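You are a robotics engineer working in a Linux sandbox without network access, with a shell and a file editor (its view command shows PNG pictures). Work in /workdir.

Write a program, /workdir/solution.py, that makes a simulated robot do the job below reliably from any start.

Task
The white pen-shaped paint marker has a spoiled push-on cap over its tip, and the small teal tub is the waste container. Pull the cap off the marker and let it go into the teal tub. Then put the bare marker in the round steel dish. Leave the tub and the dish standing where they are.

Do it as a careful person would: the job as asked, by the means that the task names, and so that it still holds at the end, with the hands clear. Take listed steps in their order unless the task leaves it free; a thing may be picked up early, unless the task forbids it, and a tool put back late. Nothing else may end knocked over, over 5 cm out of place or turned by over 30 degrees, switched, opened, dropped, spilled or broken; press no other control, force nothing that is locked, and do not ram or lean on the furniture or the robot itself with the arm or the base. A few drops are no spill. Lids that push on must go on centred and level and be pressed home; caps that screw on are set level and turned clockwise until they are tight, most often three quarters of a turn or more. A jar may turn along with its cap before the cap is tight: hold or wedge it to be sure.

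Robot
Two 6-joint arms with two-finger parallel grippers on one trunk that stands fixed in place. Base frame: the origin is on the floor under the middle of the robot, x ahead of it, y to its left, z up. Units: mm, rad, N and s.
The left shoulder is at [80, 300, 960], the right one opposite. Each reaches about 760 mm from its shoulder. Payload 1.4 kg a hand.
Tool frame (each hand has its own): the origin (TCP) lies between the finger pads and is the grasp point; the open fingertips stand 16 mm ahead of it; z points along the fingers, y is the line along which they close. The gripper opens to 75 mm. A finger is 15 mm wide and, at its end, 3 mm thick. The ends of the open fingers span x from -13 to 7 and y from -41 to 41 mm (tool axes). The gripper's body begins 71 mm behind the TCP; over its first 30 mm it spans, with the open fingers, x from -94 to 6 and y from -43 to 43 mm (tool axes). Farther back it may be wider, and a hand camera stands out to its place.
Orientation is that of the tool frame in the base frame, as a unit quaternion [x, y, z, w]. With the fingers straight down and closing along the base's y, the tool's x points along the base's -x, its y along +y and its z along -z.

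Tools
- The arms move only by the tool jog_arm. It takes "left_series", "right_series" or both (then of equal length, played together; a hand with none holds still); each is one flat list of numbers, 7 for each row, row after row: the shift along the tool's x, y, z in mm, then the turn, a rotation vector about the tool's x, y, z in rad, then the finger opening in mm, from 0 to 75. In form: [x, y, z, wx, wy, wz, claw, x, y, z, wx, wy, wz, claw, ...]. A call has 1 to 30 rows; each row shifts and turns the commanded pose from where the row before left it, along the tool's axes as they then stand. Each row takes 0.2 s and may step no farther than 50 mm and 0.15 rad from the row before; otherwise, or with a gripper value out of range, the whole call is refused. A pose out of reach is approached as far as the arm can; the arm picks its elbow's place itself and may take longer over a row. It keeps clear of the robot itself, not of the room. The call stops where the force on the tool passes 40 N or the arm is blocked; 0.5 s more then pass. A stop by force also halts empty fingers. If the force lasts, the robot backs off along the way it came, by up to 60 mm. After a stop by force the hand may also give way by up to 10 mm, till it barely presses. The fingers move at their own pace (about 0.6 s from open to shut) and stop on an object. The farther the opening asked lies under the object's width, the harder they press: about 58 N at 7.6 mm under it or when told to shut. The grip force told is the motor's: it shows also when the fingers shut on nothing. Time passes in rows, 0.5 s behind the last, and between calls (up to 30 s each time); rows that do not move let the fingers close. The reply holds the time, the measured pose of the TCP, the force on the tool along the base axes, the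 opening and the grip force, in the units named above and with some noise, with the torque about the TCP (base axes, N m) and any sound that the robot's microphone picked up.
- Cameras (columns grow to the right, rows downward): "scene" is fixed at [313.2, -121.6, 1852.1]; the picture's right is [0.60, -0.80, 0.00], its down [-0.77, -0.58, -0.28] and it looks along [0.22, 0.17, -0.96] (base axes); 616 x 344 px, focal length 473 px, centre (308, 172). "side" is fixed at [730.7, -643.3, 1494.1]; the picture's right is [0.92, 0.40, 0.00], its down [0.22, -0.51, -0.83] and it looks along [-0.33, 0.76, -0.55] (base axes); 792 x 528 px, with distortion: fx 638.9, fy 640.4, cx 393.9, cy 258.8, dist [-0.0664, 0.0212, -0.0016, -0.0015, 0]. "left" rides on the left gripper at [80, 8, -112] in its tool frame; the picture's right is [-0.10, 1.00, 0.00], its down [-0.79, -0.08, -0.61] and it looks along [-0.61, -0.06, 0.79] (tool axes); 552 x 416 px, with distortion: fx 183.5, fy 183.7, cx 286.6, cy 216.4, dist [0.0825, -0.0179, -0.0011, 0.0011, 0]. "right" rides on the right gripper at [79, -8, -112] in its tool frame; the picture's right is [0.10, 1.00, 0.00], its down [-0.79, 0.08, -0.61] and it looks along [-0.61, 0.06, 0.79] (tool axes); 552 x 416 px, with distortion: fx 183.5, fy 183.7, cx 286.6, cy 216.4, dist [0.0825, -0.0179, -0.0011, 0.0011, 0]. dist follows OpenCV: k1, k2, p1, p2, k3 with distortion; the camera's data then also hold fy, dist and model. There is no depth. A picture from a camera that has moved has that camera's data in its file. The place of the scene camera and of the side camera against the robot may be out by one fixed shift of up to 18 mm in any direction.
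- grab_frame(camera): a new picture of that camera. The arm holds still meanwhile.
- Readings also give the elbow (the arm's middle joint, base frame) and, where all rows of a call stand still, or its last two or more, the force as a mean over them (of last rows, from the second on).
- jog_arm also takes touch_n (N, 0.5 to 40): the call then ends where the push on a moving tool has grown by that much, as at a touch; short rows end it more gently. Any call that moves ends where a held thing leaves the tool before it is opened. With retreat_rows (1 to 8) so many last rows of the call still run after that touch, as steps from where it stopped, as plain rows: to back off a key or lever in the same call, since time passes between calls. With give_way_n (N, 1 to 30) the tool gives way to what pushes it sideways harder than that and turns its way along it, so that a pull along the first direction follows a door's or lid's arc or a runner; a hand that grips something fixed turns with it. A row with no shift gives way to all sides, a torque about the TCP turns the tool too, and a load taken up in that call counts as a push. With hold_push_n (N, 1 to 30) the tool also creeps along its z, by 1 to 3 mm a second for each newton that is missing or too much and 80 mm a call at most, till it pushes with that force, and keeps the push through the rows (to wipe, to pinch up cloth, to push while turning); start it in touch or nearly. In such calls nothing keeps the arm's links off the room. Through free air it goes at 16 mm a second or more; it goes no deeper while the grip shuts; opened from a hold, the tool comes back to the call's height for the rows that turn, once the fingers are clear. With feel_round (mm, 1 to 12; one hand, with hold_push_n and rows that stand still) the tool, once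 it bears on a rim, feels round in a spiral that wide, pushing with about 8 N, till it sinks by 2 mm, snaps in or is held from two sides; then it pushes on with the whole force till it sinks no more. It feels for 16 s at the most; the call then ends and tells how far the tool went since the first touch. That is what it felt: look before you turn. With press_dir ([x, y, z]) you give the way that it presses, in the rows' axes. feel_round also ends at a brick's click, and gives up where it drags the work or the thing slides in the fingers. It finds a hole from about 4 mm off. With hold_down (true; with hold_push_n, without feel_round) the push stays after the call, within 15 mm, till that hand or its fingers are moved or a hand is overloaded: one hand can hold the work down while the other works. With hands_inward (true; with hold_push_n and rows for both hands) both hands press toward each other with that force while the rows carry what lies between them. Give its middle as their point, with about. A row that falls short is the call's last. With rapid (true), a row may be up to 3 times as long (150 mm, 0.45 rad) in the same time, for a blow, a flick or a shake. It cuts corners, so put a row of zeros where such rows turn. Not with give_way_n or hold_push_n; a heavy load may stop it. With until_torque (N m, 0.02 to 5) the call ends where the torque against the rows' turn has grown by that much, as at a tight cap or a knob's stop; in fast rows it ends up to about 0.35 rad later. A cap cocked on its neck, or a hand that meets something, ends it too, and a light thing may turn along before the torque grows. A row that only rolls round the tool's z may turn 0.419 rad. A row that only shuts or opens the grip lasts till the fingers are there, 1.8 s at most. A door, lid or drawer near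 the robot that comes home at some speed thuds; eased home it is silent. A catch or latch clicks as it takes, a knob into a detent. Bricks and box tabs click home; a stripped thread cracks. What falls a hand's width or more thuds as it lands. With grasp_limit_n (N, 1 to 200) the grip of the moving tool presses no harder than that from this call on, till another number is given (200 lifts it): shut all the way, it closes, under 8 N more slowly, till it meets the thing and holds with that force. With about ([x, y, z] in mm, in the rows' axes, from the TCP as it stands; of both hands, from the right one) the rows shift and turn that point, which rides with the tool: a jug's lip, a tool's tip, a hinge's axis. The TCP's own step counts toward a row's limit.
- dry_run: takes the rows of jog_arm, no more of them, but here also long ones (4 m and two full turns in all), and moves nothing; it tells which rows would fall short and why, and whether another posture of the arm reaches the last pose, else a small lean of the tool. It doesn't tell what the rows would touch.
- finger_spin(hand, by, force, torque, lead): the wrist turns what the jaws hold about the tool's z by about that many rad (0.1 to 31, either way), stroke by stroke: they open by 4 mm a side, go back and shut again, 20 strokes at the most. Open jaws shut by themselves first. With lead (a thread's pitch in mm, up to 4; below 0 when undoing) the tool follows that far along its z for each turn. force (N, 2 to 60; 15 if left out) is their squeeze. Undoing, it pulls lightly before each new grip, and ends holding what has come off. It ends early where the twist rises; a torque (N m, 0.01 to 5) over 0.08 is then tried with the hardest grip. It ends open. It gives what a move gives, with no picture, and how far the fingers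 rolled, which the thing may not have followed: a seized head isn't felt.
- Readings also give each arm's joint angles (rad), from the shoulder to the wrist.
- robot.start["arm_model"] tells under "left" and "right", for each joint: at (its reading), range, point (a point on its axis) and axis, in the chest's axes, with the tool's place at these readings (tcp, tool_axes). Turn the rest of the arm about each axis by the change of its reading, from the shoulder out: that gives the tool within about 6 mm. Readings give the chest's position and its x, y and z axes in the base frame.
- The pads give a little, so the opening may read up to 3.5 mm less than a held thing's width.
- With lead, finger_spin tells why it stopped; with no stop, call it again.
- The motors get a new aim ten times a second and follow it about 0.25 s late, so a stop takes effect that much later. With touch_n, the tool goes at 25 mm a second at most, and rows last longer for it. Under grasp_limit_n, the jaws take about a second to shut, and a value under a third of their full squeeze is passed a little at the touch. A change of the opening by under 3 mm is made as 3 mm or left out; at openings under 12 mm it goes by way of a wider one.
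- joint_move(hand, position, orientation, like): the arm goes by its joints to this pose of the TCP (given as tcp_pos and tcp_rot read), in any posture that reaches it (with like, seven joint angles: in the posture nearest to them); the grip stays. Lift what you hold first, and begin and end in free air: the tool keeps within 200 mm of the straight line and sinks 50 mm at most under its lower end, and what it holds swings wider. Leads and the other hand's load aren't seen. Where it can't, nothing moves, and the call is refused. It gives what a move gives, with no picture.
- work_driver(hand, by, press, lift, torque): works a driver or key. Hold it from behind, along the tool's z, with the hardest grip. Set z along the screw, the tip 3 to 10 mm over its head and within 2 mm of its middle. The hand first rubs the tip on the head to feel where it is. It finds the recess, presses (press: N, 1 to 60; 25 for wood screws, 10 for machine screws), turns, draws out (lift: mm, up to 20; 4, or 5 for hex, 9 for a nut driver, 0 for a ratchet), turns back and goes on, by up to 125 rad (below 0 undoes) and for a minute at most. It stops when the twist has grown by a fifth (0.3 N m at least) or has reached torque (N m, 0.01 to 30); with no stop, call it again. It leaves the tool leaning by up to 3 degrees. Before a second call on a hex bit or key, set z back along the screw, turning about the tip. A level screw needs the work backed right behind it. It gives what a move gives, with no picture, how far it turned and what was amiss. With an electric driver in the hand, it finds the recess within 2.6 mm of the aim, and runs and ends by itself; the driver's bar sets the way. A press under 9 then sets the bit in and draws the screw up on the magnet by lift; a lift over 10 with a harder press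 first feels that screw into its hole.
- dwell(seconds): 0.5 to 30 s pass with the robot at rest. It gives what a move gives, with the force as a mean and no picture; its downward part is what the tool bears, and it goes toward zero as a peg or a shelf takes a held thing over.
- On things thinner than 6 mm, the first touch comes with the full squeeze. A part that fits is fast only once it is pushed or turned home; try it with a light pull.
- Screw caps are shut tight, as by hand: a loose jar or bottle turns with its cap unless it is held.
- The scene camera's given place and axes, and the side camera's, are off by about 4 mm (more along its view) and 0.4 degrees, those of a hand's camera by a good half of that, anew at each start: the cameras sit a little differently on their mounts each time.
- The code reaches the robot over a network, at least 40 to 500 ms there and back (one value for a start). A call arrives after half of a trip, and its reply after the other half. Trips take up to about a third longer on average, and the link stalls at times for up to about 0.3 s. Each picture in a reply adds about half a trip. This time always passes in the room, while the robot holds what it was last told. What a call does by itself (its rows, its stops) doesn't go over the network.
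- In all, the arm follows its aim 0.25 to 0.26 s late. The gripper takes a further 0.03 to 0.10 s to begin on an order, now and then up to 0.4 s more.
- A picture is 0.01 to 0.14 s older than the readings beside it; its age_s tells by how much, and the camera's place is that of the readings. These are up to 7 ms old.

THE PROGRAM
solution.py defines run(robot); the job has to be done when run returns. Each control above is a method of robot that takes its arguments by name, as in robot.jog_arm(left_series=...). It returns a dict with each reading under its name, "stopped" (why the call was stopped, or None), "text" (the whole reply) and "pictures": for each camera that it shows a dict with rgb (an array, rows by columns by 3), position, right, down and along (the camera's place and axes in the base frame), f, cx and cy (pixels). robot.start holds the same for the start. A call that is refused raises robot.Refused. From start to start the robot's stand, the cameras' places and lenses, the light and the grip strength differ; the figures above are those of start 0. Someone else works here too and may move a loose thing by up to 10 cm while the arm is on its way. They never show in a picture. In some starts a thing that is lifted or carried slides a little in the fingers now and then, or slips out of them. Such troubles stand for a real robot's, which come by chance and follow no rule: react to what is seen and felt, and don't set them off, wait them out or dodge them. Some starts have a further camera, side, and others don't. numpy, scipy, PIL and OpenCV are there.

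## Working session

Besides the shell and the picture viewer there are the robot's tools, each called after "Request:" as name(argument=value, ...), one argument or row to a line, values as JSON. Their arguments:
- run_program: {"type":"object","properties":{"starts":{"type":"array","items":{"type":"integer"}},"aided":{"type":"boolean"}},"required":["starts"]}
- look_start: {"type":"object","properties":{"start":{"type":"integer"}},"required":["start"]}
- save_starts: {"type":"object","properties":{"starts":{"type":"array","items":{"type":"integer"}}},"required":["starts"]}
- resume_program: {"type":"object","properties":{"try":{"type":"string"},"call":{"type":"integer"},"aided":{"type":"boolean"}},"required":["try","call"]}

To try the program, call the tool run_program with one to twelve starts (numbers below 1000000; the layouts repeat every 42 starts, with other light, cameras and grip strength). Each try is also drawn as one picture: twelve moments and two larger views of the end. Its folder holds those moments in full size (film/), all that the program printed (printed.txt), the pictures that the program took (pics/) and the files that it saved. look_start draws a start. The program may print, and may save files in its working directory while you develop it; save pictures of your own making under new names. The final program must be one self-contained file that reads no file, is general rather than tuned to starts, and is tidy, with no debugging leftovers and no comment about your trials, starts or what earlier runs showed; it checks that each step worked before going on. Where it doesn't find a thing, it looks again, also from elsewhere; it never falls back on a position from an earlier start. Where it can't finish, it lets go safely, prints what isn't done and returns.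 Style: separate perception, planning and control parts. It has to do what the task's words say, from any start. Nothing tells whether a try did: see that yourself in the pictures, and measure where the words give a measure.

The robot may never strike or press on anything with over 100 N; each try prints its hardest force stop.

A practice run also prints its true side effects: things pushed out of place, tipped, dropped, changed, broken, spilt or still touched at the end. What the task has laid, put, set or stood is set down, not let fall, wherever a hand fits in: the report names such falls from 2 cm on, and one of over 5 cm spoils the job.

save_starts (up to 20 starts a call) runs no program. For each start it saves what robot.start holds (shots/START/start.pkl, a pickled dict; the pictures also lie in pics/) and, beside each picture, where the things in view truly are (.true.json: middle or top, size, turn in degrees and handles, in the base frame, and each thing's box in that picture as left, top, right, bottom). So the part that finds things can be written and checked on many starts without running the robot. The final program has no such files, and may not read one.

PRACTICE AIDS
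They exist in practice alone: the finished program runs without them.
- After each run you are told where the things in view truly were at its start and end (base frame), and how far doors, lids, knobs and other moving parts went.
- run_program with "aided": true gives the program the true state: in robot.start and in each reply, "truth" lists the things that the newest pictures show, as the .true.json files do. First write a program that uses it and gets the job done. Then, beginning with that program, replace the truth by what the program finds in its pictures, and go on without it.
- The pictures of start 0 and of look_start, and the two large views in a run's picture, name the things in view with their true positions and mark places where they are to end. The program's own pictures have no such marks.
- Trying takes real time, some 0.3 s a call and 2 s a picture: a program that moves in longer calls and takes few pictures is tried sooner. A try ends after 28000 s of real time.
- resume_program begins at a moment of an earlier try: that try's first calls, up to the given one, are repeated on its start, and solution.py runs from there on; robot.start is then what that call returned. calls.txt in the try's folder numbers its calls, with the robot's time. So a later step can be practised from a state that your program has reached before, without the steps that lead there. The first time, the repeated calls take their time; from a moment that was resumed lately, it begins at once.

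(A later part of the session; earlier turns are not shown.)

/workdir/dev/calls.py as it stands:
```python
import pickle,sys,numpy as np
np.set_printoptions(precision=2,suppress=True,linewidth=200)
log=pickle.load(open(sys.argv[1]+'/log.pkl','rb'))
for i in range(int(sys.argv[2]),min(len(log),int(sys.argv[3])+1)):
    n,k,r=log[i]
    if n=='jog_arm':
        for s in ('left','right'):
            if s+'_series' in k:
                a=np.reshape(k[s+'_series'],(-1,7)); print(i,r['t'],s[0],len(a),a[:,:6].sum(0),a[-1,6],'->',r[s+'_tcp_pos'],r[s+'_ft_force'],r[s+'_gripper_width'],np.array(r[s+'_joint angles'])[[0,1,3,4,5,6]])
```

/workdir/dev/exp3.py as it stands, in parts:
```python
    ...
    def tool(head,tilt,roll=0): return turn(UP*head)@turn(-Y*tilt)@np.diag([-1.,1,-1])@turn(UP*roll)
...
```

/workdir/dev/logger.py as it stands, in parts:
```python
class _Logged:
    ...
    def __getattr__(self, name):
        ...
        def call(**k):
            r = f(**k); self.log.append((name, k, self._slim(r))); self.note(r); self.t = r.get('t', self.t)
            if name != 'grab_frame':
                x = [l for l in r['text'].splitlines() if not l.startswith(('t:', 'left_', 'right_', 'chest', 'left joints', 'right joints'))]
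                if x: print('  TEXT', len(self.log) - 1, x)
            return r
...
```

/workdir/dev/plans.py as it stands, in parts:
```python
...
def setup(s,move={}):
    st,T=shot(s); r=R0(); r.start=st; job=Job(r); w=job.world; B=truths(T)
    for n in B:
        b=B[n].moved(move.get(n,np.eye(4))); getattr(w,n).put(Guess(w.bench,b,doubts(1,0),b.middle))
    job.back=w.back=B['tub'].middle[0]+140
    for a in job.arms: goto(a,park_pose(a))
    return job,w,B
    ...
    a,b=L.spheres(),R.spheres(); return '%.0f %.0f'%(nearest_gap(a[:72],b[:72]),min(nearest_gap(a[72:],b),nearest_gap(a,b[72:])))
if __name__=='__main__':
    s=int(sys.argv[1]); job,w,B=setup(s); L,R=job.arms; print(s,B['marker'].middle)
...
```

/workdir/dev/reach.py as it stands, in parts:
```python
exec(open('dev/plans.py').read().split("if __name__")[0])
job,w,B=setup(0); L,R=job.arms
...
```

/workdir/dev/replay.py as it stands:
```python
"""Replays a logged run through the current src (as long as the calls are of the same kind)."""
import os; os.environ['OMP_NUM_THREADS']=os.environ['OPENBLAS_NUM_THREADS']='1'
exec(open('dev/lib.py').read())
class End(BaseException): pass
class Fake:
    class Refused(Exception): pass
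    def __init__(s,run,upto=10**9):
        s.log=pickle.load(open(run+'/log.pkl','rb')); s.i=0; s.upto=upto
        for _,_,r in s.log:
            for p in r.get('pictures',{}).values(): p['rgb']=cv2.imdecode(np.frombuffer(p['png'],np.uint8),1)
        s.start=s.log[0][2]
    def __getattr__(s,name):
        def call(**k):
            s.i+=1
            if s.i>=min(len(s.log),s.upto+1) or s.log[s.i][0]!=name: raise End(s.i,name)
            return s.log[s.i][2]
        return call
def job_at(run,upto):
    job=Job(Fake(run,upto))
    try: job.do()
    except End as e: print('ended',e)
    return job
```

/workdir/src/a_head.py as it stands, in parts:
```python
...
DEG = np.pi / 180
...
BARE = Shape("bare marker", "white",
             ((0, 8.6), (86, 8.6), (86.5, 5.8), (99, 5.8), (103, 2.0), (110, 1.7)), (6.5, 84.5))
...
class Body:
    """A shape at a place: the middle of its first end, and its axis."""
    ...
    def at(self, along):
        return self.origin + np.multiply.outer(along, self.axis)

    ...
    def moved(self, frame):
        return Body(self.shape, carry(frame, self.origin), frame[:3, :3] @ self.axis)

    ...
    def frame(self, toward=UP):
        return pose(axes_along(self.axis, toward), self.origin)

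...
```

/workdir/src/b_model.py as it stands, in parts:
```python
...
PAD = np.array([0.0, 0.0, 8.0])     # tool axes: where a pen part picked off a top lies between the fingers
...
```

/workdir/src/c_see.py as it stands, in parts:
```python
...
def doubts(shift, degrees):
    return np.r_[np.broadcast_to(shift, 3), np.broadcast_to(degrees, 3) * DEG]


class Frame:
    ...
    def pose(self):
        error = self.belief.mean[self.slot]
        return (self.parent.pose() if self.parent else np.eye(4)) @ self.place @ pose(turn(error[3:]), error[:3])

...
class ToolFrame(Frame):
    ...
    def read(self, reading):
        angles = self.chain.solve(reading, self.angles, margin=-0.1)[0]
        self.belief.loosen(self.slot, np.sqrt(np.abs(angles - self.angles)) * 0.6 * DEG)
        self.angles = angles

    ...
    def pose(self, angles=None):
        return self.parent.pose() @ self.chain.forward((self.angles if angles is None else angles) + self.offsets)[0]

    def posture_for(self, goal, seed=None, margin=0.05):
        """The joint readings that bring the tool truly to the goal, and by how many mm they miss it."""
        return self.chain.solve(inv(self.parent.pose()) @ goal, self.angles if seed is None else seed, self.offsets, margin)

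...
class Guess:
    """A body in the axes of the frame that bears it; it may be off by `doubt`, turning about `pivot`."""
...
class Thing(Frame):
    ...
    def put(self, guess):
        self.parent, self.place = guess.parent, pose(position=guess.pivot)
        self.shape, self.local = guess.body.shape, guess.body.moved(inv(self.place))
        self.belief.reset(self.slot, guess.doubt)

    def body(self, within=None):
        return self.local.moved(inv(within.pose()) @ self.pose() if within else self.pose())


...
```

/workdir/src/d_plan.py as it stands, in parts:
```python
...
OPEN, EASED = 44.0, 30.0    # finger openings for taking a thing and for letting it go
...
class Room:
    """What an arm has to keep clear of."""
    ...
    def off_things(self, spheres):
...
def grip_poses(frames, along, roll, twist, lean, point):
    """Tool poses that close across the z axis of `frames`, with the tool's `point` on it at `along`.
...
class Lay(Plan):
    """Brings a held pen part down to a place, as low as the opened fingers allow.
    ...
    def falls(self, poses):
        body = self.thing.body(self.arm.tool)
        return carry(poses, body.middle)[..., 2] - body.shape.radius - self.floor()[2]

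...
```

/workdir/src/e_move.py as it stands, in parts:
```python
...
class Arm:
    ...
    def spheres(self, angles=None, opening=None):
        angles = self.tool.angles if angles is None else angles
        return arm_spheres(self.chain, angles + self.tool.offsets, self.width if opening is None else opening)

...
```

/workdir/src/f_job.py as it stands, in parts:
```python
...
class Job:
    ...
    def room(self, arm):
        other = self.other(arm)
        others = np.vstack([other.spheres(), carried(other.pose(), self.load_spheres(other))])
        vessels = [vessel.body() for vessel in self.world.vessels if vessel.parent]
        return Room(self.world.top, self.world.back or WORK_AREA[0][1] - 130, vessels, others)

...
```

View /workdir/dev/m1.png

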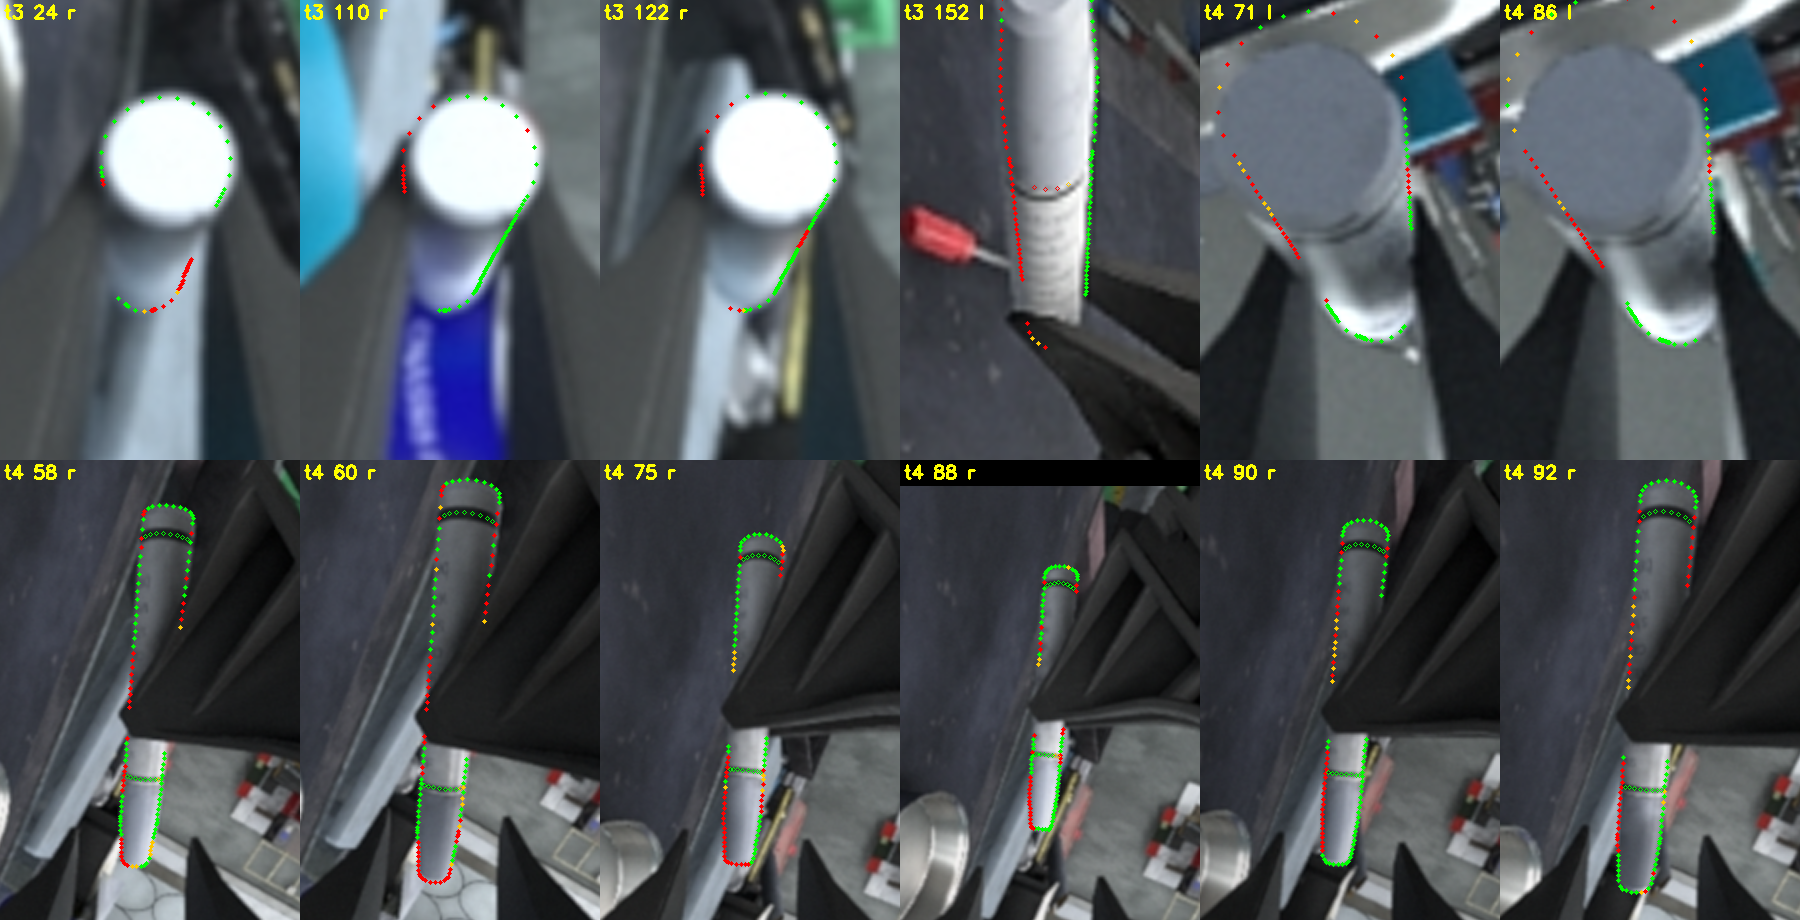

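```bash
cd /workdir && grep -n -v "^ [0-9]* s[ci]\|PLAN Wait" runs/014_start2/out.txt | sed -n '/^1[4-9][0-9]:\|^2[0-9][0-9]:/p' | cut -c1-170 | grep -B12 -A6 -m1 MOVED; grep TEXT runs/014_start[23]/out.txt | cut -c1-260; grep "PLAN Meet" runs/014_start[234]/out.txt | cut -c15-
```

```text
192:STEP recover call 156 t 385.5
193:  TEXT 157 ['stops so far: 2, the hardest at 51 N']
194:  grip left 44.0 44.0 [ 578.  152. 1025.]
195:  TEXT 158 ['stops so far: 2, the hardest at 51 N']
196:  TEXT 159 ['stops so far: 2, the hardest at 51 N']
197:  TEXT 160 ['stops so far: 2, the hardest at 51 N']
198:  grip right 0 16.1 [ 581.  107. 1028.]
200:  TEXT 161 ['stops so far: 2, the hardest at 51 N']
203: 164 le: tub 0.78/1.0/0, dish 0.86/1.0/0
204: 165 ri: tub 1.00/0.7/0
206:STEP hand_over call 165 t 403.4
207:PLAN Meet left 15.3 595 -200 1039 1.14 1.35 1.83 57 -3.14 -1.00 0.80
208:  MOVED teal wash tub [670.0, -150.0, 935.0] [657.0, -110.0, 935.0]
209:  TEXT 166 ['stops so far: 2, the hardest at 51 N']
210: 167 ri: tub 0.05/0.7/2!, tub 0.97/0.8/0, dish 0.69/1.0/3, mk 0.88/0.5/21 [ 585. -193. 1030.]e[  3. -21.   2.]h36@18
211:  TEXT 168 ['stops so far: 2, the hardest at 51 N']
212: 169 le: tub 0.98/0.8/0, dish 0.38/0.1/0!, mk 0.79/1.0/33 [ 588. -188. 1030.]e[  5. -16.   3.]h39@15
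213:  TEXT 170 ['stops so far: 2, the hardest at 51 N']
214:  TEXT 171 ['stops so far: 2, the hardest at 51 N']
runs/014_start2/out.txt:  TEXT 72 ['stops so far: 1, the hardest at 42 N', 'stopped in row 14 (left hand): the force on the tool passed its limit at 42 N (the readings are from after the stop); the commanded pose is now the measured one']
runs/014_start2/out.txt:  TEXT 73 ['stops so far: 2, the hardest at 51 N', 'stopped in row 3 (left hand): the force on the tool passed its limit at 51 N (the readings are from after the stop); the commanded pose is now the measured one']
runs/014_start2/out.txt:  TEXT 74 ['stops so far: 2, the hardest at 51 N']
runs/014_start2/out.txt:  TEXT 75 ['stops so far: 2, the hardest at 51 N']
runs/014_start2/out.txt:  TEXT 76 ['stops so far: 2, the hardest at 51 N']
runs/014_start2/out.txt:  TEXT 77 ['stops so far: 2, the hardest at 51 N']
runs/014_start2/out.txt:  TEXT 82 ['stops so far: 2, the hardest at 51 N']
runs/014_start2/out.txt:  TEXT 84 ['stops so far: 2, the hardest at 51 N']
runs/014_start2/out.txt:  TEXT 86 ['stops so far: 2, the hardest at 51 N']
runs/014_start2/out.txt:  TEXT 87 ['stops so far: 2, the hardest at 51 N']
runs/014_start2/out.txt:  TEXT 89 ['stops so far: 2, the hardest at 51 N']
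runs/014_start2/out.txt:  TEXT 90 ['stops so far: 2, the hardest at 51 N']
runs/014_start2/out.txt:  TEXT 92 ['stops so far: 2, the hardest at 51 N']
runs/014_start2/out.txt:  TEXT 93 ['stops so far: 2, the hardest at 51 N']
runs/014_start2/out.txt:  TEXT 94 ['stops so far: 2, the hardest at 51 N']
runs/014_start2/out.txt:  TEXT 95 ['stops so far: 2, the hardest at 51 N']
runs/014_start2/out.txt:  TEXT 96 ['stops so far: 2, the hardest at 51 N']
runs/014_start2/out.txt:  TEXT 101 ['stops so far: 2, the hardest at 51 N']
runs/014_start2/out.txt:  TEXT 103 ['stops so far: 2, the hardest at 51 N']
runs/014_start2/out.txt:  TEXT 105 ['stops so far: 2, the hardest at 51 N']
runs/014_start2/out.txt:  TEXT 106 ['stops so far: 2, the hardest at 51 N']
runs/014_start2/out.txt:  TEXT 107 ['stops so far: 2, the hardest at 51 N']
runs/014_start2/out.txt:  TEXT 108 ['stops so far: 2, the hardest at 51 N']
runs/014_start2/out.txt:  TEXT 109 ['stops so far: 2, the hardest at 51 N']
runs/014_start2/out.txt:  TEXT 110 ['stops so far: 2, the hardest at 51 N']
runs/014_start2/out.txt:  TEXT 111 ['stops so far: 2, the hardest at 51 N']
runs/014_start2/out.txt:  TEXT 112 ['stops so far: 2, the hardest at 51 N']
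runs/014_start2/out.txt:  TEXT 113 ['stops so far: 2, the hardest at 51 N']
runs/014_start2/out.txt:  TEXT 118 ['stops so far: 2, the hardest at 51 N']
runs/014_start2/out.txt:  TEXT 120 ['stops so far: 2, the hardest at 51 N']
runs/014_start2/out.txt:  TEXT 122 ['stops so far: 2, the hardest at 51 N']
runs/014_start2/out.txt:  TEXT 123 ['stops so far: 2, the hardest at 51 N']
runs/014_start2/out.txt:  TEXT 125 ['stops so far: 2, the hardest at 51 N']
runs/014_start2/out.txt:  TEXT 126 ['stops so far: 2, the hardest at 51 N']
runs/014_start2/out.txt:  TEXT 127 ['stops so far: 2, the hardest at 51 N']
runs/014_start2/out.txt:  TEXT 128 ['stops so far: 2, the hardest at 51 N']
runs/014_start2/out.txt:  TEXT 129 ['stops so far: 2, the hardest at 51 N']
runs/014_start2/out.txt:  TEXT 134 ['stops so far: 2, the hardest at 51 N']
runs/014_start2/out.txt:  TEXT 136 ['stops so far: 2, the hardest at 51 N']
runs/014_start2/out.txt:  TEXT 138 ['stops so far: 2, the hardest at 51 N']
runs/014_start2/out.txt:  TEXT 139 ['stops so far: 2, the hardest at 51 N']
runs/014_start2/out.txt:  TEXT 141 ['stops so far: 2, the hardest at 51 N']
runs/014_start2/out.txt:  TEXT 142 ['stops so far: 2, the hardest at 51 N']
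runs/014_start2/out.txt:  TEXT 143 ['stops so far: 2, the hardest at 51 N']
runs/014_start2/out.txt:  TEXT 144 ['stops so far: 2, the hardest at 51 N']
runs/014_start2/out.txt:  TEXT 145 ['stops so far: 2, the hardest at 51 N']
runs/014_start2/out.txt:  TEXT 150 ['stops so far: 2, the hardest at 51 N']
runs/014_start2/out.txt:  TEXT 152 ['stops so far: 2, the hardest at 51 N']
runs/014_start2/out.txt:  TEXT 154 ['stops so far: 2, the hardest at 51 N']
runs/014_start2/out.txt:  TEXT 155 ['stops so far: 2, the hardest at 51 N']
runs/014_start2/out.txt:  TEXT 157 ['stops so far: 2, the hardest at 51 N']
runs/014_start2/out.txt:  TEXT 158 ['stops so far: 2, the hardest at 51 N']
runs/014_start2/out.txt:  TEXT 159 ['stops so far: 2, the hardest at 51 N']
runs/014_start2/out.txt:  TEXT 160 ['stops so far: 2, the hardest at 51 N']
runs/014_start2/out.txt:  TEXT 161 ['stops so far: 2, the hardest at 51 N']
runs/014_start2/out.txt:  TEXT 166 ['stops so far: 2, the hardest at 51 N']
runs/014_start2/out.txt:  TEXT 168 ['stops so far: 2, the hardest at 51 N']
runs/014_start2/out.txt:  TEXT 170 ['stops so far: 2, the hardest at 51 N']
runs/014_start2/out.txt:  TEXT 171 ['stops so far: 2, the hardest at 51 N']
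runs/014_start2/out.txt:  TEXT 173 ['stops so far: 2, the hardest at 51 N']
runs/014_start2/out.txt:  TEXT 174 ['stops so far: 2, the hardest at 51 N']
runs/014_start2/out.txt:  TEXT 175 ['stops so far: 2, the hardest at 51 N']
runs/014_start2/out.txt:  TEXT 176 ['stops so far: 2, the hardest at 51 N']
runs/014_start2/out.txt:  TEXT 177 ['stops so far: 2, the hardest at 51 N']
runs/014_start2/out.txt:  TEXT 182 ['stops so far: 2, the hardest at 51 N']
runs/014_start2/out.txt:  TEXT 184 ['stops so far: 2, the hardest at 51 N']
runs/014_start2/out.txt:  TEXT 186 ['stops so far: 2, the hardest at 51 N']
runs/014_start2/out.txt:  TEXT 187 ['stops so far: 2, the hardest at 51 N']
runs/014_start2/out.txt:  TEXT 188 ['stops so far: 2, the hardest at 51 N']
runs/014_start2/out.txt:  TEXT 189 ['stops so far: 2, the hardest at 51 N']
runs/014_start2/out.txt:  TEXT 191 ['stops so far: 2, the hardest at 51 N']
runs/014_start2/out.txt:  TEXT 192 ['stops so far: 2, the hardest at 51 N']
runs/014_start2/out.txt:  TEXT 193 ['stops so far: 2, the hardest at 51 N']
runs/014_start2/out.txt:  TEXT 194 ['stops so far: 2, the hardest at 51 N']
runs/014_start2/out.txt:  TEXT 195 ['stops so far: 2, the hardest at 51 N']
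runs/014_start2/out.txt:  TEXT 196 ['stops so far: 2, the hardest at 51 N']
runs/014_start2/out.txt:  TEXT 197 ['stops so far: 2, the hardest at 51 N']
runs/014_start2/out.txt:  TEXT 198 ['stops so far: 2, the hardest at 51 N']
runs/014_start2/out.txt:  TEXT 199 ['stops so far: 2, the hardest at 51 N']
runs/014_start2/out.txt:  TEXT 200 ['stops so far: 2, the hardest at 51 N']
runs/014_start3/out.txt:  TEXT 99 ['stops so far: 1, the hardest at 40 N', 'stopped in row 11 (left hand): the force on the tool passed its limit at 40 N (the readings are from after the stop); the commanded pose is now the measured one']
runs/014_start3/out.txt:  TEXT 100 ['stops so far: 2, the hardest at 40 N', 'stopped in row 5 (left hand): the force on the tool passed its limit at 40 N (the readings are from after the stop); the commanded pose is now the measured one']
runs/014_start3/out.txt:  TEXT 101 ['stops so far: 2, the hardest at 40 N']
runs/014_start3/out.txt:  TEXT 102 ['stops so far: 2, the hardest at 40 N']
runs/014_start3/out.txt:  TEXT 103 ['stops so far: 2, the hardest at 40 N']
runs/014_start3/out.txt:  TEXT 104 ['stops so far: 2, the hardest at 40 N']
runs/014_start3/out.txt:  TEXT 109 ['stops so far: 2, the hardest at 40 N']
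runs/014_start3/out.txt:  TEXT 111 ['stops so far: 2, the hardest at 40 N']
runs/014_start3/out.txt:  TEXT 113 ['stops so far: 2, the hardest at 40 N']
runs/014_start3/out.txt:  TEXT 114 ['stops so far: 2, the hardest at 40 N']
runs/014_start3/out.txt:  TEXT 115 ['stops so far: 2, the hardest at 40 N']
runs/014_start3/out.txt:  TEXT 116 ['stops so far: 2, the hardest at 40 N']
runs/014_start3/out.txt:  TEXT 121 ['stops so far: 2, the hardest at 40 N']
runs/014_start3/out.txt:  TEXT 123 ['stops so far: 2, the hardest at 40 N']
runs/014_start3/out.txt:  TEXT 125 ['stops so far: 2, the hardest at 40 N']
runs/014_start3/out.txt:  TEXT 126 ['stops so far: 2, the hardest at 40 N']
runs/014_start3/out.txt:  TEXT 128 ['stops so far: 2, the hardest at 40 N']
runs/014_start3/out.txt:  TEXT 129 ['stops so far: 2, the hardest at 40 N']
runs/014_start3/out.txt:  TEXT 130 ['stops so far: 2, the hardest at 40 N']
runs/014_start3/out.txt:  TEXT 131 ['stops so far: 2, the hardest at 40 N']
runs/014_start3/out.txt:  TEXT 132 ['stops so far: 2, the hardest at 40 N']
runs/014_start3/out.txt:  TEXT 137 ['stops so far: 2, the hardest at 40 N']
runs/014_start3/out.txt:  TEXT 139 ['stops so far: 2, the hardest at 40 N']
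runs/014_start3/out.txt:  TEXT 141 ['stops so far: 2, the hardest at 40 N']
runs/014_start3/out.txt:  TEXT 142 ['stops so far: 2, the hardest at 40 N']
runs/014_start3/out.txt:  TEXT 143 ['stops so far: 2, the hardest at 40 N']
runs/014_start3/out.txt:  TEXT 144 ['stops so far: 2, the hardest at 40 N']
runs/014_start3/out.txt:  TEXT 149 ['stops so far: 2, the hardest at 40 N']
runs/014_start3/out.txt:  TEXT 151 ['stops so far: 2, the hardest at 40 N']
runs/014_start3/out.txt:  TEXT 153 ['stops so far: 2, the hardest at 40 N']
runs/014_start3/out.txt:  TEXT 155 ['stops so far: 2, the hardest at 40 N']
runs/014_start3/out.txt:  TEXT 157 ['stops so far: 2, the hardest at 40 N']
runs/014_start3/out.txt:  TEXT 158 ['stops so far: 2, the hardest at 40 N']
runs/014_start3/out.txt:  TEXT 159 ['stops so far: 2, the hardest at 40 N']
runs/014_start3/out.txt:  TEXT 160 ['stops so far: 2, the hardest at 40 N']
runs/014_start3/out.txt:  TEXT 161 ['stops so far: 2, the hardest at 40 N']
runs/014_start3/out.txt:  TEXT 163 ['stops so far: 2, the hardest at 40 N']
runs/014_start3/out.txt:  TEXT 164 ['stops so far: 2, the hardest at 40 N']
runs/014_start3/out.txt:  TEXT 165 ['stops so far: 2, the hardest at 40 N']
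runs/014_start3/out.txt:  TEXT 166 ['stops so far: 2, the hardest at 40 N']
runs/014_start3/out.txt:  TEXT 167 ['stops so far: 2, the hardest at 40 N']
runs/014_start3/out.txt:  TEXT 172 ['stops so far: 2, the hardest at 40 N']
runs/014_start3/out.txt:  TEXT 174 ['stops so far: 2, the hardest at 40 N']
runs/014_start3/out.txt:  TEXT 176 ['stops so far: 2, the hardest at 40 N']
runs/014_start3/out.txt:  TEXT 177 ['stops so far: 2, the hardest at 40 N']
runs/014_start3/out.txt:  TEXT 179 ['stops so far: 2, the hardest at 40 N']
runs/014_start3/out.txt:  TEXT 180 ['stops so far: 2, the hardest at 40 N']
runs/014_start3/out.txt:  TEXT 182 ['stops so far: 2, the hardest at 40 N']
runs/014_start3/out.txt:  TEXT 183 ['stops so far: 2, the hardest at 40 N']
runs/014_start3/out.txt:  TEXT 184 ['stops so far: 2, the hardest at 40 N']
runs/014_start3/out.txt:  TEXT 185 ['stops so far: 2, the hardest at 40 N']
runs/014_start3/out.txt:  TEXT 186 ['stops so far: 2, the hardest at 40 N']
runs/014_start3/out.txt:  TEXT 187 ['heard: pop', 'stops so far: 2, the hardest at 40 N']
runs/014_start3/out.txt:  TEXT 188 ['stops so far: 2, the hardest at 40 N']
runs/014_start3/out.txt:  TEXT 189 ['stops so far: 2, the hardest at 40 N']
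runs/014_start3/out.txt:  TEXT 191 ['stops so far: 2, the hardest at 40 N']
runs/014_start3/out.txt:  TEXT 192 ['stops so far: 2, the hardest at 40 N']
runs/014_start3/out.txt:  TEXT 194 ['stops so far: 2, the hardest at 40 N']
runs/014_start3/out.txt:  TEXT 195 ['stops so far: 2, the hardest at 40 N']
runs/014_start3/out.txt:  TEXT 197 ['stops so far: 2, the hardest at 40 N']
runs/014_start3/out.txt:  TEXT 198 ['stops so far: 2, the hardest at 40 N']
runs/014_start3/out.txt:  TEXT 199 ['stops so far: 2, the hardest at 40 N']
runs/014_start3/out.txt:  TEXT 200 ['stops so far: 2, the hardest at 40 N']
runs/014_start3/out.txt:  TEXT 206 ['stops so far: 2, the hardest at 40 N']
runs/014_start3/out.txt:  TEXT 208 ['stops so far: 2, the hardest at 40 N']
runs/014_start3/out.txt:  TEXT 209 ['stops so far: 2, the hardest at 40 N']
runs/014_start3/out.txt:  TEXT 210 ['stops so far: 2, the hardest at 40 N']
runs/014_start3/out.txt:  TEXT 212 ['stops so far: 2, the hardest at 40 N']
runs/014_start3/out.txt:  TEXT 213 ['stops so far: 2, the hardest at 40 N']
runs/014_start3/out.txt:  TEXT 215 ['stops so far: 2, the hardest at 40 N']
runs/014_start3/out.txt:  TEXT 216 ['stops so far: 2, the hardest at 40 N']
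runs/014_start3/out.txt:  TEXT 217 ['stops so far: 2, the hardest at 40 N']
runs/014_start3/out.txt:  TEXT 218 ['stops so far: 2, the hardest at 40 N']
runs/014_start3/out.txt:  TEXT 219 ['stops so far: 2, the hardest at 40 N']
runs/014_start3/out.txt:  TEXT 220 ['stops so far: 2, the hardest at 40 N']
runs/014_start3/out.txt:  TEXT 222 ['stops so far: 2, the hardest at 40 N']
2/out.txt:PLAN Meet left 14.1 628 122 1000 1.01 1.16 2.00 63 -2.83 -1.00 0.74
2/out.txt:PLAN Meet left 16.1 629 118 1000 1.15 1.31 2.00 56 -3.14 -0.91 0.80
2/out.txt:PLAN Meet left 14.6 592 -200 1039 1.13 1.27 1.69 55 -2.90 -0.93 0.74
2/out.txt:PLAN Meet left 22.4 588 -109 1053 1.19 1.50 -1.27 68 -3.14 0.98 0.77
2/out.txt:PLAN Meet left 18.7 602 123 1005 1.13 1.19 1.96 67 -2.56 -0.46 0.75
2/out.txt:PLAN Meet left 19.3 591 -116 1054 1.19 1.35 2.00 67 -3.07 -0.55 0.74
2/out.txt:PLAN Meet left 18.8 589 -109 1048 1.31 1.47 2.00 67 -3.14 -0.27 0.80
2/out.txt:PLAN Meet left 15.1 626 129 999 1.12 1.27 2.00 55 3.14 -0.60 0.75
2/out.txt:PLAN Meet left 15.7 618 122 1006 1.26 1.33 2.00 57 -3.14 -0.83 0.77
2/out.txt:PLAN Meet left 15.3 595 -200 1039 1.14 1.35 1.83 57 -3.14 -1.00 0.80
2/out.txt:PLAN Meet left 15.9 583 -173 1046 1.20 1.38 1.99 55 -3.10 -0.98 0.75
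3/out.txt:PLAN Meet left 14.5 644 -53 1047 1.25 1.38 2.00 57 -3.14 -0.63 0.74
3/out.txt:PLAN Meet left 17.3 628 -65 1040 1.32 1.49 1.81 64 -3.14 -0.62 0.74
3/out.txt:PLAN Meet left 18.7 633 -162 1014 1.11 1.56 1.25 17 -1.63 -0.48 0.83
3/out.txt:PLAN Meet left 15.5 608 -200 979 0.99 1.32 1.88 66 -3.08 -0.55 0.76
3/out.txt:PLAN Meet left 18.3 632 -64 1050 1.32 1.41 2.00 68 -3.14 -1.00 0.74
3/out.txt:PLAN Meet left 21.1 627 -63 1050 1.31 1.49 -1.30 59 -3.14 0.81 0.80
3/out.txt:PLAN Meet left 16.6 644 -179 1050 1.06 1.48 1.80 62 2.93 -0.92 0.79
3/out.txt:PLAN Meet left 17.1 647 -56 1044 1.20 1.43 1.87 67 -3.14 -0.61 0.76
3/out.txt:PLAN Meet left 20.1 613 -62 1052 1.35 1.42 1.95 68 -3.13 -0.09 0.74
3/out.txt:PLAN Meet left 17.5 638 -163 1019 1.12 1.31 -0.35 55 1.14 0.16 0.77
3/out.txt:PLAN Meet right 11.3 644 191 1050 -0.70 1.70 -1.63 106 3.14 -0.31 -0.33
4/out.txt:PLAN Meet left 11.8 579 -200 989 0.95 1.29 2.00 60 -3.14 -0.17 0.80
4/out.txt:PLAN Meet right 6.3 581 -131 1021 -0.87 1.15 1.43 103 -0.90 -0.93 -0.48
4/out.txt:PLAN Meet right 8.7 591 191 1022 -1.09 1.20 0.38 104 0.88 -1.00 -0.21
4/out.txt:PLAN Meet right 7.9 587 200 999 -1.14 1.07 0.34 103 0.96 -0.28 -0.45
4/out.txt:PLAN Meet right 7.6 593 200 995 -1.19 1.09 0.30 106 1.01 -0.53 -0.33
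```

```bash
cd /workdir && sed -i "s/'left joints', 'right joints'))/'left joints', 'right joints', 'stops so far'))/; s/if x: print('  TEXT', len(self.log) - 1, x)/if x: print('  TEXT', len(self.log) - 1, [l[:90] for l in x])/" dev/logger.py && python dev/calls.py runs/014_start2 70 73 | cut -c1-200; python dev/calls.py runs/014_start3 99 100 | cut -c1-200; cat > dev/lay.py <<'E'
exec(open('dev/plans.py').read().split("if __name__")[0])
edge=int(sys.argv[1])
for s in (0,1,3):
    job,w,B=setup(s); L,R=job.arms; front=B['dish'].origin[0]-115
    if edge: Room.over_top=lambda self,sp: np.min(sp[...,2]-sp[...,3]+np.clip(front-sp[...,0]-sp[...,3]+20,0,40),-1)-self.top
    for along in (20,35,52):
      for lean in (47,):
        g=grip_poses(B['marker'].frame(),np.array([along]),np.zeros(1),np.zeros(1),np.array([lean*DEG]),PAD)[0]; b=Body(BARE,B['marker'].origin,B['marker'].axis).moved(inv(g))
        w.marker.put(Guess(R.tool,b,doubts(1,1),PAD)); p=Lay(R,job.room(R),w.marker,lambda:w.dish.body().at(14),15)
        P=p.pose(); q=R.tool.posture_for(P,R.chain.ready)[0]; sp=R.spheres(q,EASED)
        print(s,along,lean,'cost %.1f'%p.cost,p.choice,'J3 %.2f tilt %.0f fall %.0f rim %.0f cam %.0f'%(q[2],np.degrees(np.arccos(-P[2,2])),p.falls(P),p.room.off_things(sp),np.min(sp[72:,2]-sp[72:,3])-900))
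E
python dev/lay.py 0 > /tmp/l0 & python dev/lay.py 1 > /tmp/l1; wait; cat /tmp/l0; echo; cat /tmp/l1
```

```text
70 165.4 r 24 [-212.84  143.79   76.99   -0.49   -1.17   -1.61] 0.0 -> [621.5, -115.0, 1046.8] [-4.6, -2.3, 1.0] 16.1 [ 0.1   0.56  1.68 -0.54  0.49 -1.4 ]
72 171.0 l 20 [ 14.81  74.07 450.83   1.63   0.45  -0.05] 44.0 -> [477.0, 190.6, 912.2] [-15.0, -1.2, -0.1] 43.7 [-0.01  1.    0.83  1.5   0.73 -0.37]
73 172.2 l 11 [ 54.83 178.16 228.85   0.63   0.07  -0.09] 44.0 -> [478.8, 190.0, 913.9] [9.3, 1.1, 2.1] 44.0 [-0.01  1.    0.83  1.5   0.73 -0.31]
99 281.8 l 19 [ -6.92 115.74 420.22   1.58   0.59  -0.42] 44.0 -> [484.3, 196.4, 891.3] [7.4, 0.2, 2.3] 43.8 [ 0.    0.88  1.06  1.23  0.84 -0.24]
100 283.8 l 10 [ 38.21 160.   197.02   0.8    0.13  -0.42] 44.0 -> [497.4, 184.3, 916.4] [6.4, 1.8, 2.3] 43.7 [-0.05  1.07  0.78  1.47  0.54 -0.27]
0 20 47 cost 3.7 [ 0.71 -0.04 -0.02  3.85 -1.02] J3 0.96 tilt 45 fall 1 rim 9 cam 36
0 35 47 cost 1.9 [ 0.79  0.   -0.01  1.11 -0.29] J3 0.94 tilt 47 fall 1 rim 14 cam 28
0 52 47 cost 1.7 [ 0.66  0.03  0.01 -0.42  0.25] J3 0.86 tilt 49 fall 2 rim 23 cam 23
1 20 47 cost 7.0 [ 1.61 -0.46 -1.    0.71 -0.5 ] J3 0.93 tilt 49 fall 16 rim 15 cam 67
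1 35 47 cost 7.5 [ 0.65  0.11 -0.05  4.11 -3.32] J3 0.74 tilt 53 fall 6 rim 13 cam 13
1 52 47 cost 7.4 [ 1.13  0.06 -0.45 -0.07 -1.36] J3 0.75 tilt 55 fall 8 rim 8 cam 19
3 20 47 cost 8.0 [-0.38 -0.4   1.    0.52  2.2 ] J3 0.85 tilt 51 fall 14 rim 10 cam 61
3 35 47 cost 8.7 [ 1.53 -0.39 -1.    0.3   0.62] J3 0.84 tilt 52 fall 14 rim 7 cam 54
3 52 47 cost 10.5 [-0.56 -0.38  1.   -1.86  2.65] J3 0.73 tilt 52 fall 14 rim 5 cam 47

0 20 47 cost 3.7 [ 0.71 -0.04 -0.02  3.85 -1.02] J3 0.96 tilt 45 fall 1 rim 9 cam 36
0 35 47 cost 1.9 [ 0.7  -0.01  0.    1.36 -1.2 ] J3 0.91 tilt 46 fall 0 rim 15 cam 30
0 52 47 cost 1.6 [ 0.7   0.05 -0.01 -0.49 -1.22] J3 0.89 tilt 50 fall 2 rim 23 cam 22
1 20 47 cost 7.0 [-0.32 -0.45  1.    0.88 -1.13] J3 0.95 tilt 49 fall 16 rim 14 cam 67
1 35 47 cost 5.2 [ 0.6   0.13  0.01 -0.27  1.91] J3 0.86 tilt 55 fall 7 rim 10 cam 10
1 52 47 cost 4.8 [ 0.56  0.2   0.01 -0.7  -1.11] J3 0.82 tilt 58 fall 10 rim 19 cam 5
3 20 47 cost 8.0 [ 1.55 -0.42 -1.   -0.69  0.47] J3 0.84 tilt 50 fall 15 rim 11 cam 63
3 35 47 cost 6.6 [ 0.55  0.19 -0.01  1.41 -1.13] J3 0.83 tilt 58 fall 10 rim 10 cam 3
3 52 47 cost 6.3 [ 0.44  0.25  0.07 -0.42 -1.63] J3 0.78 tilt 61 fall 12 rim 17 cam -1
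```

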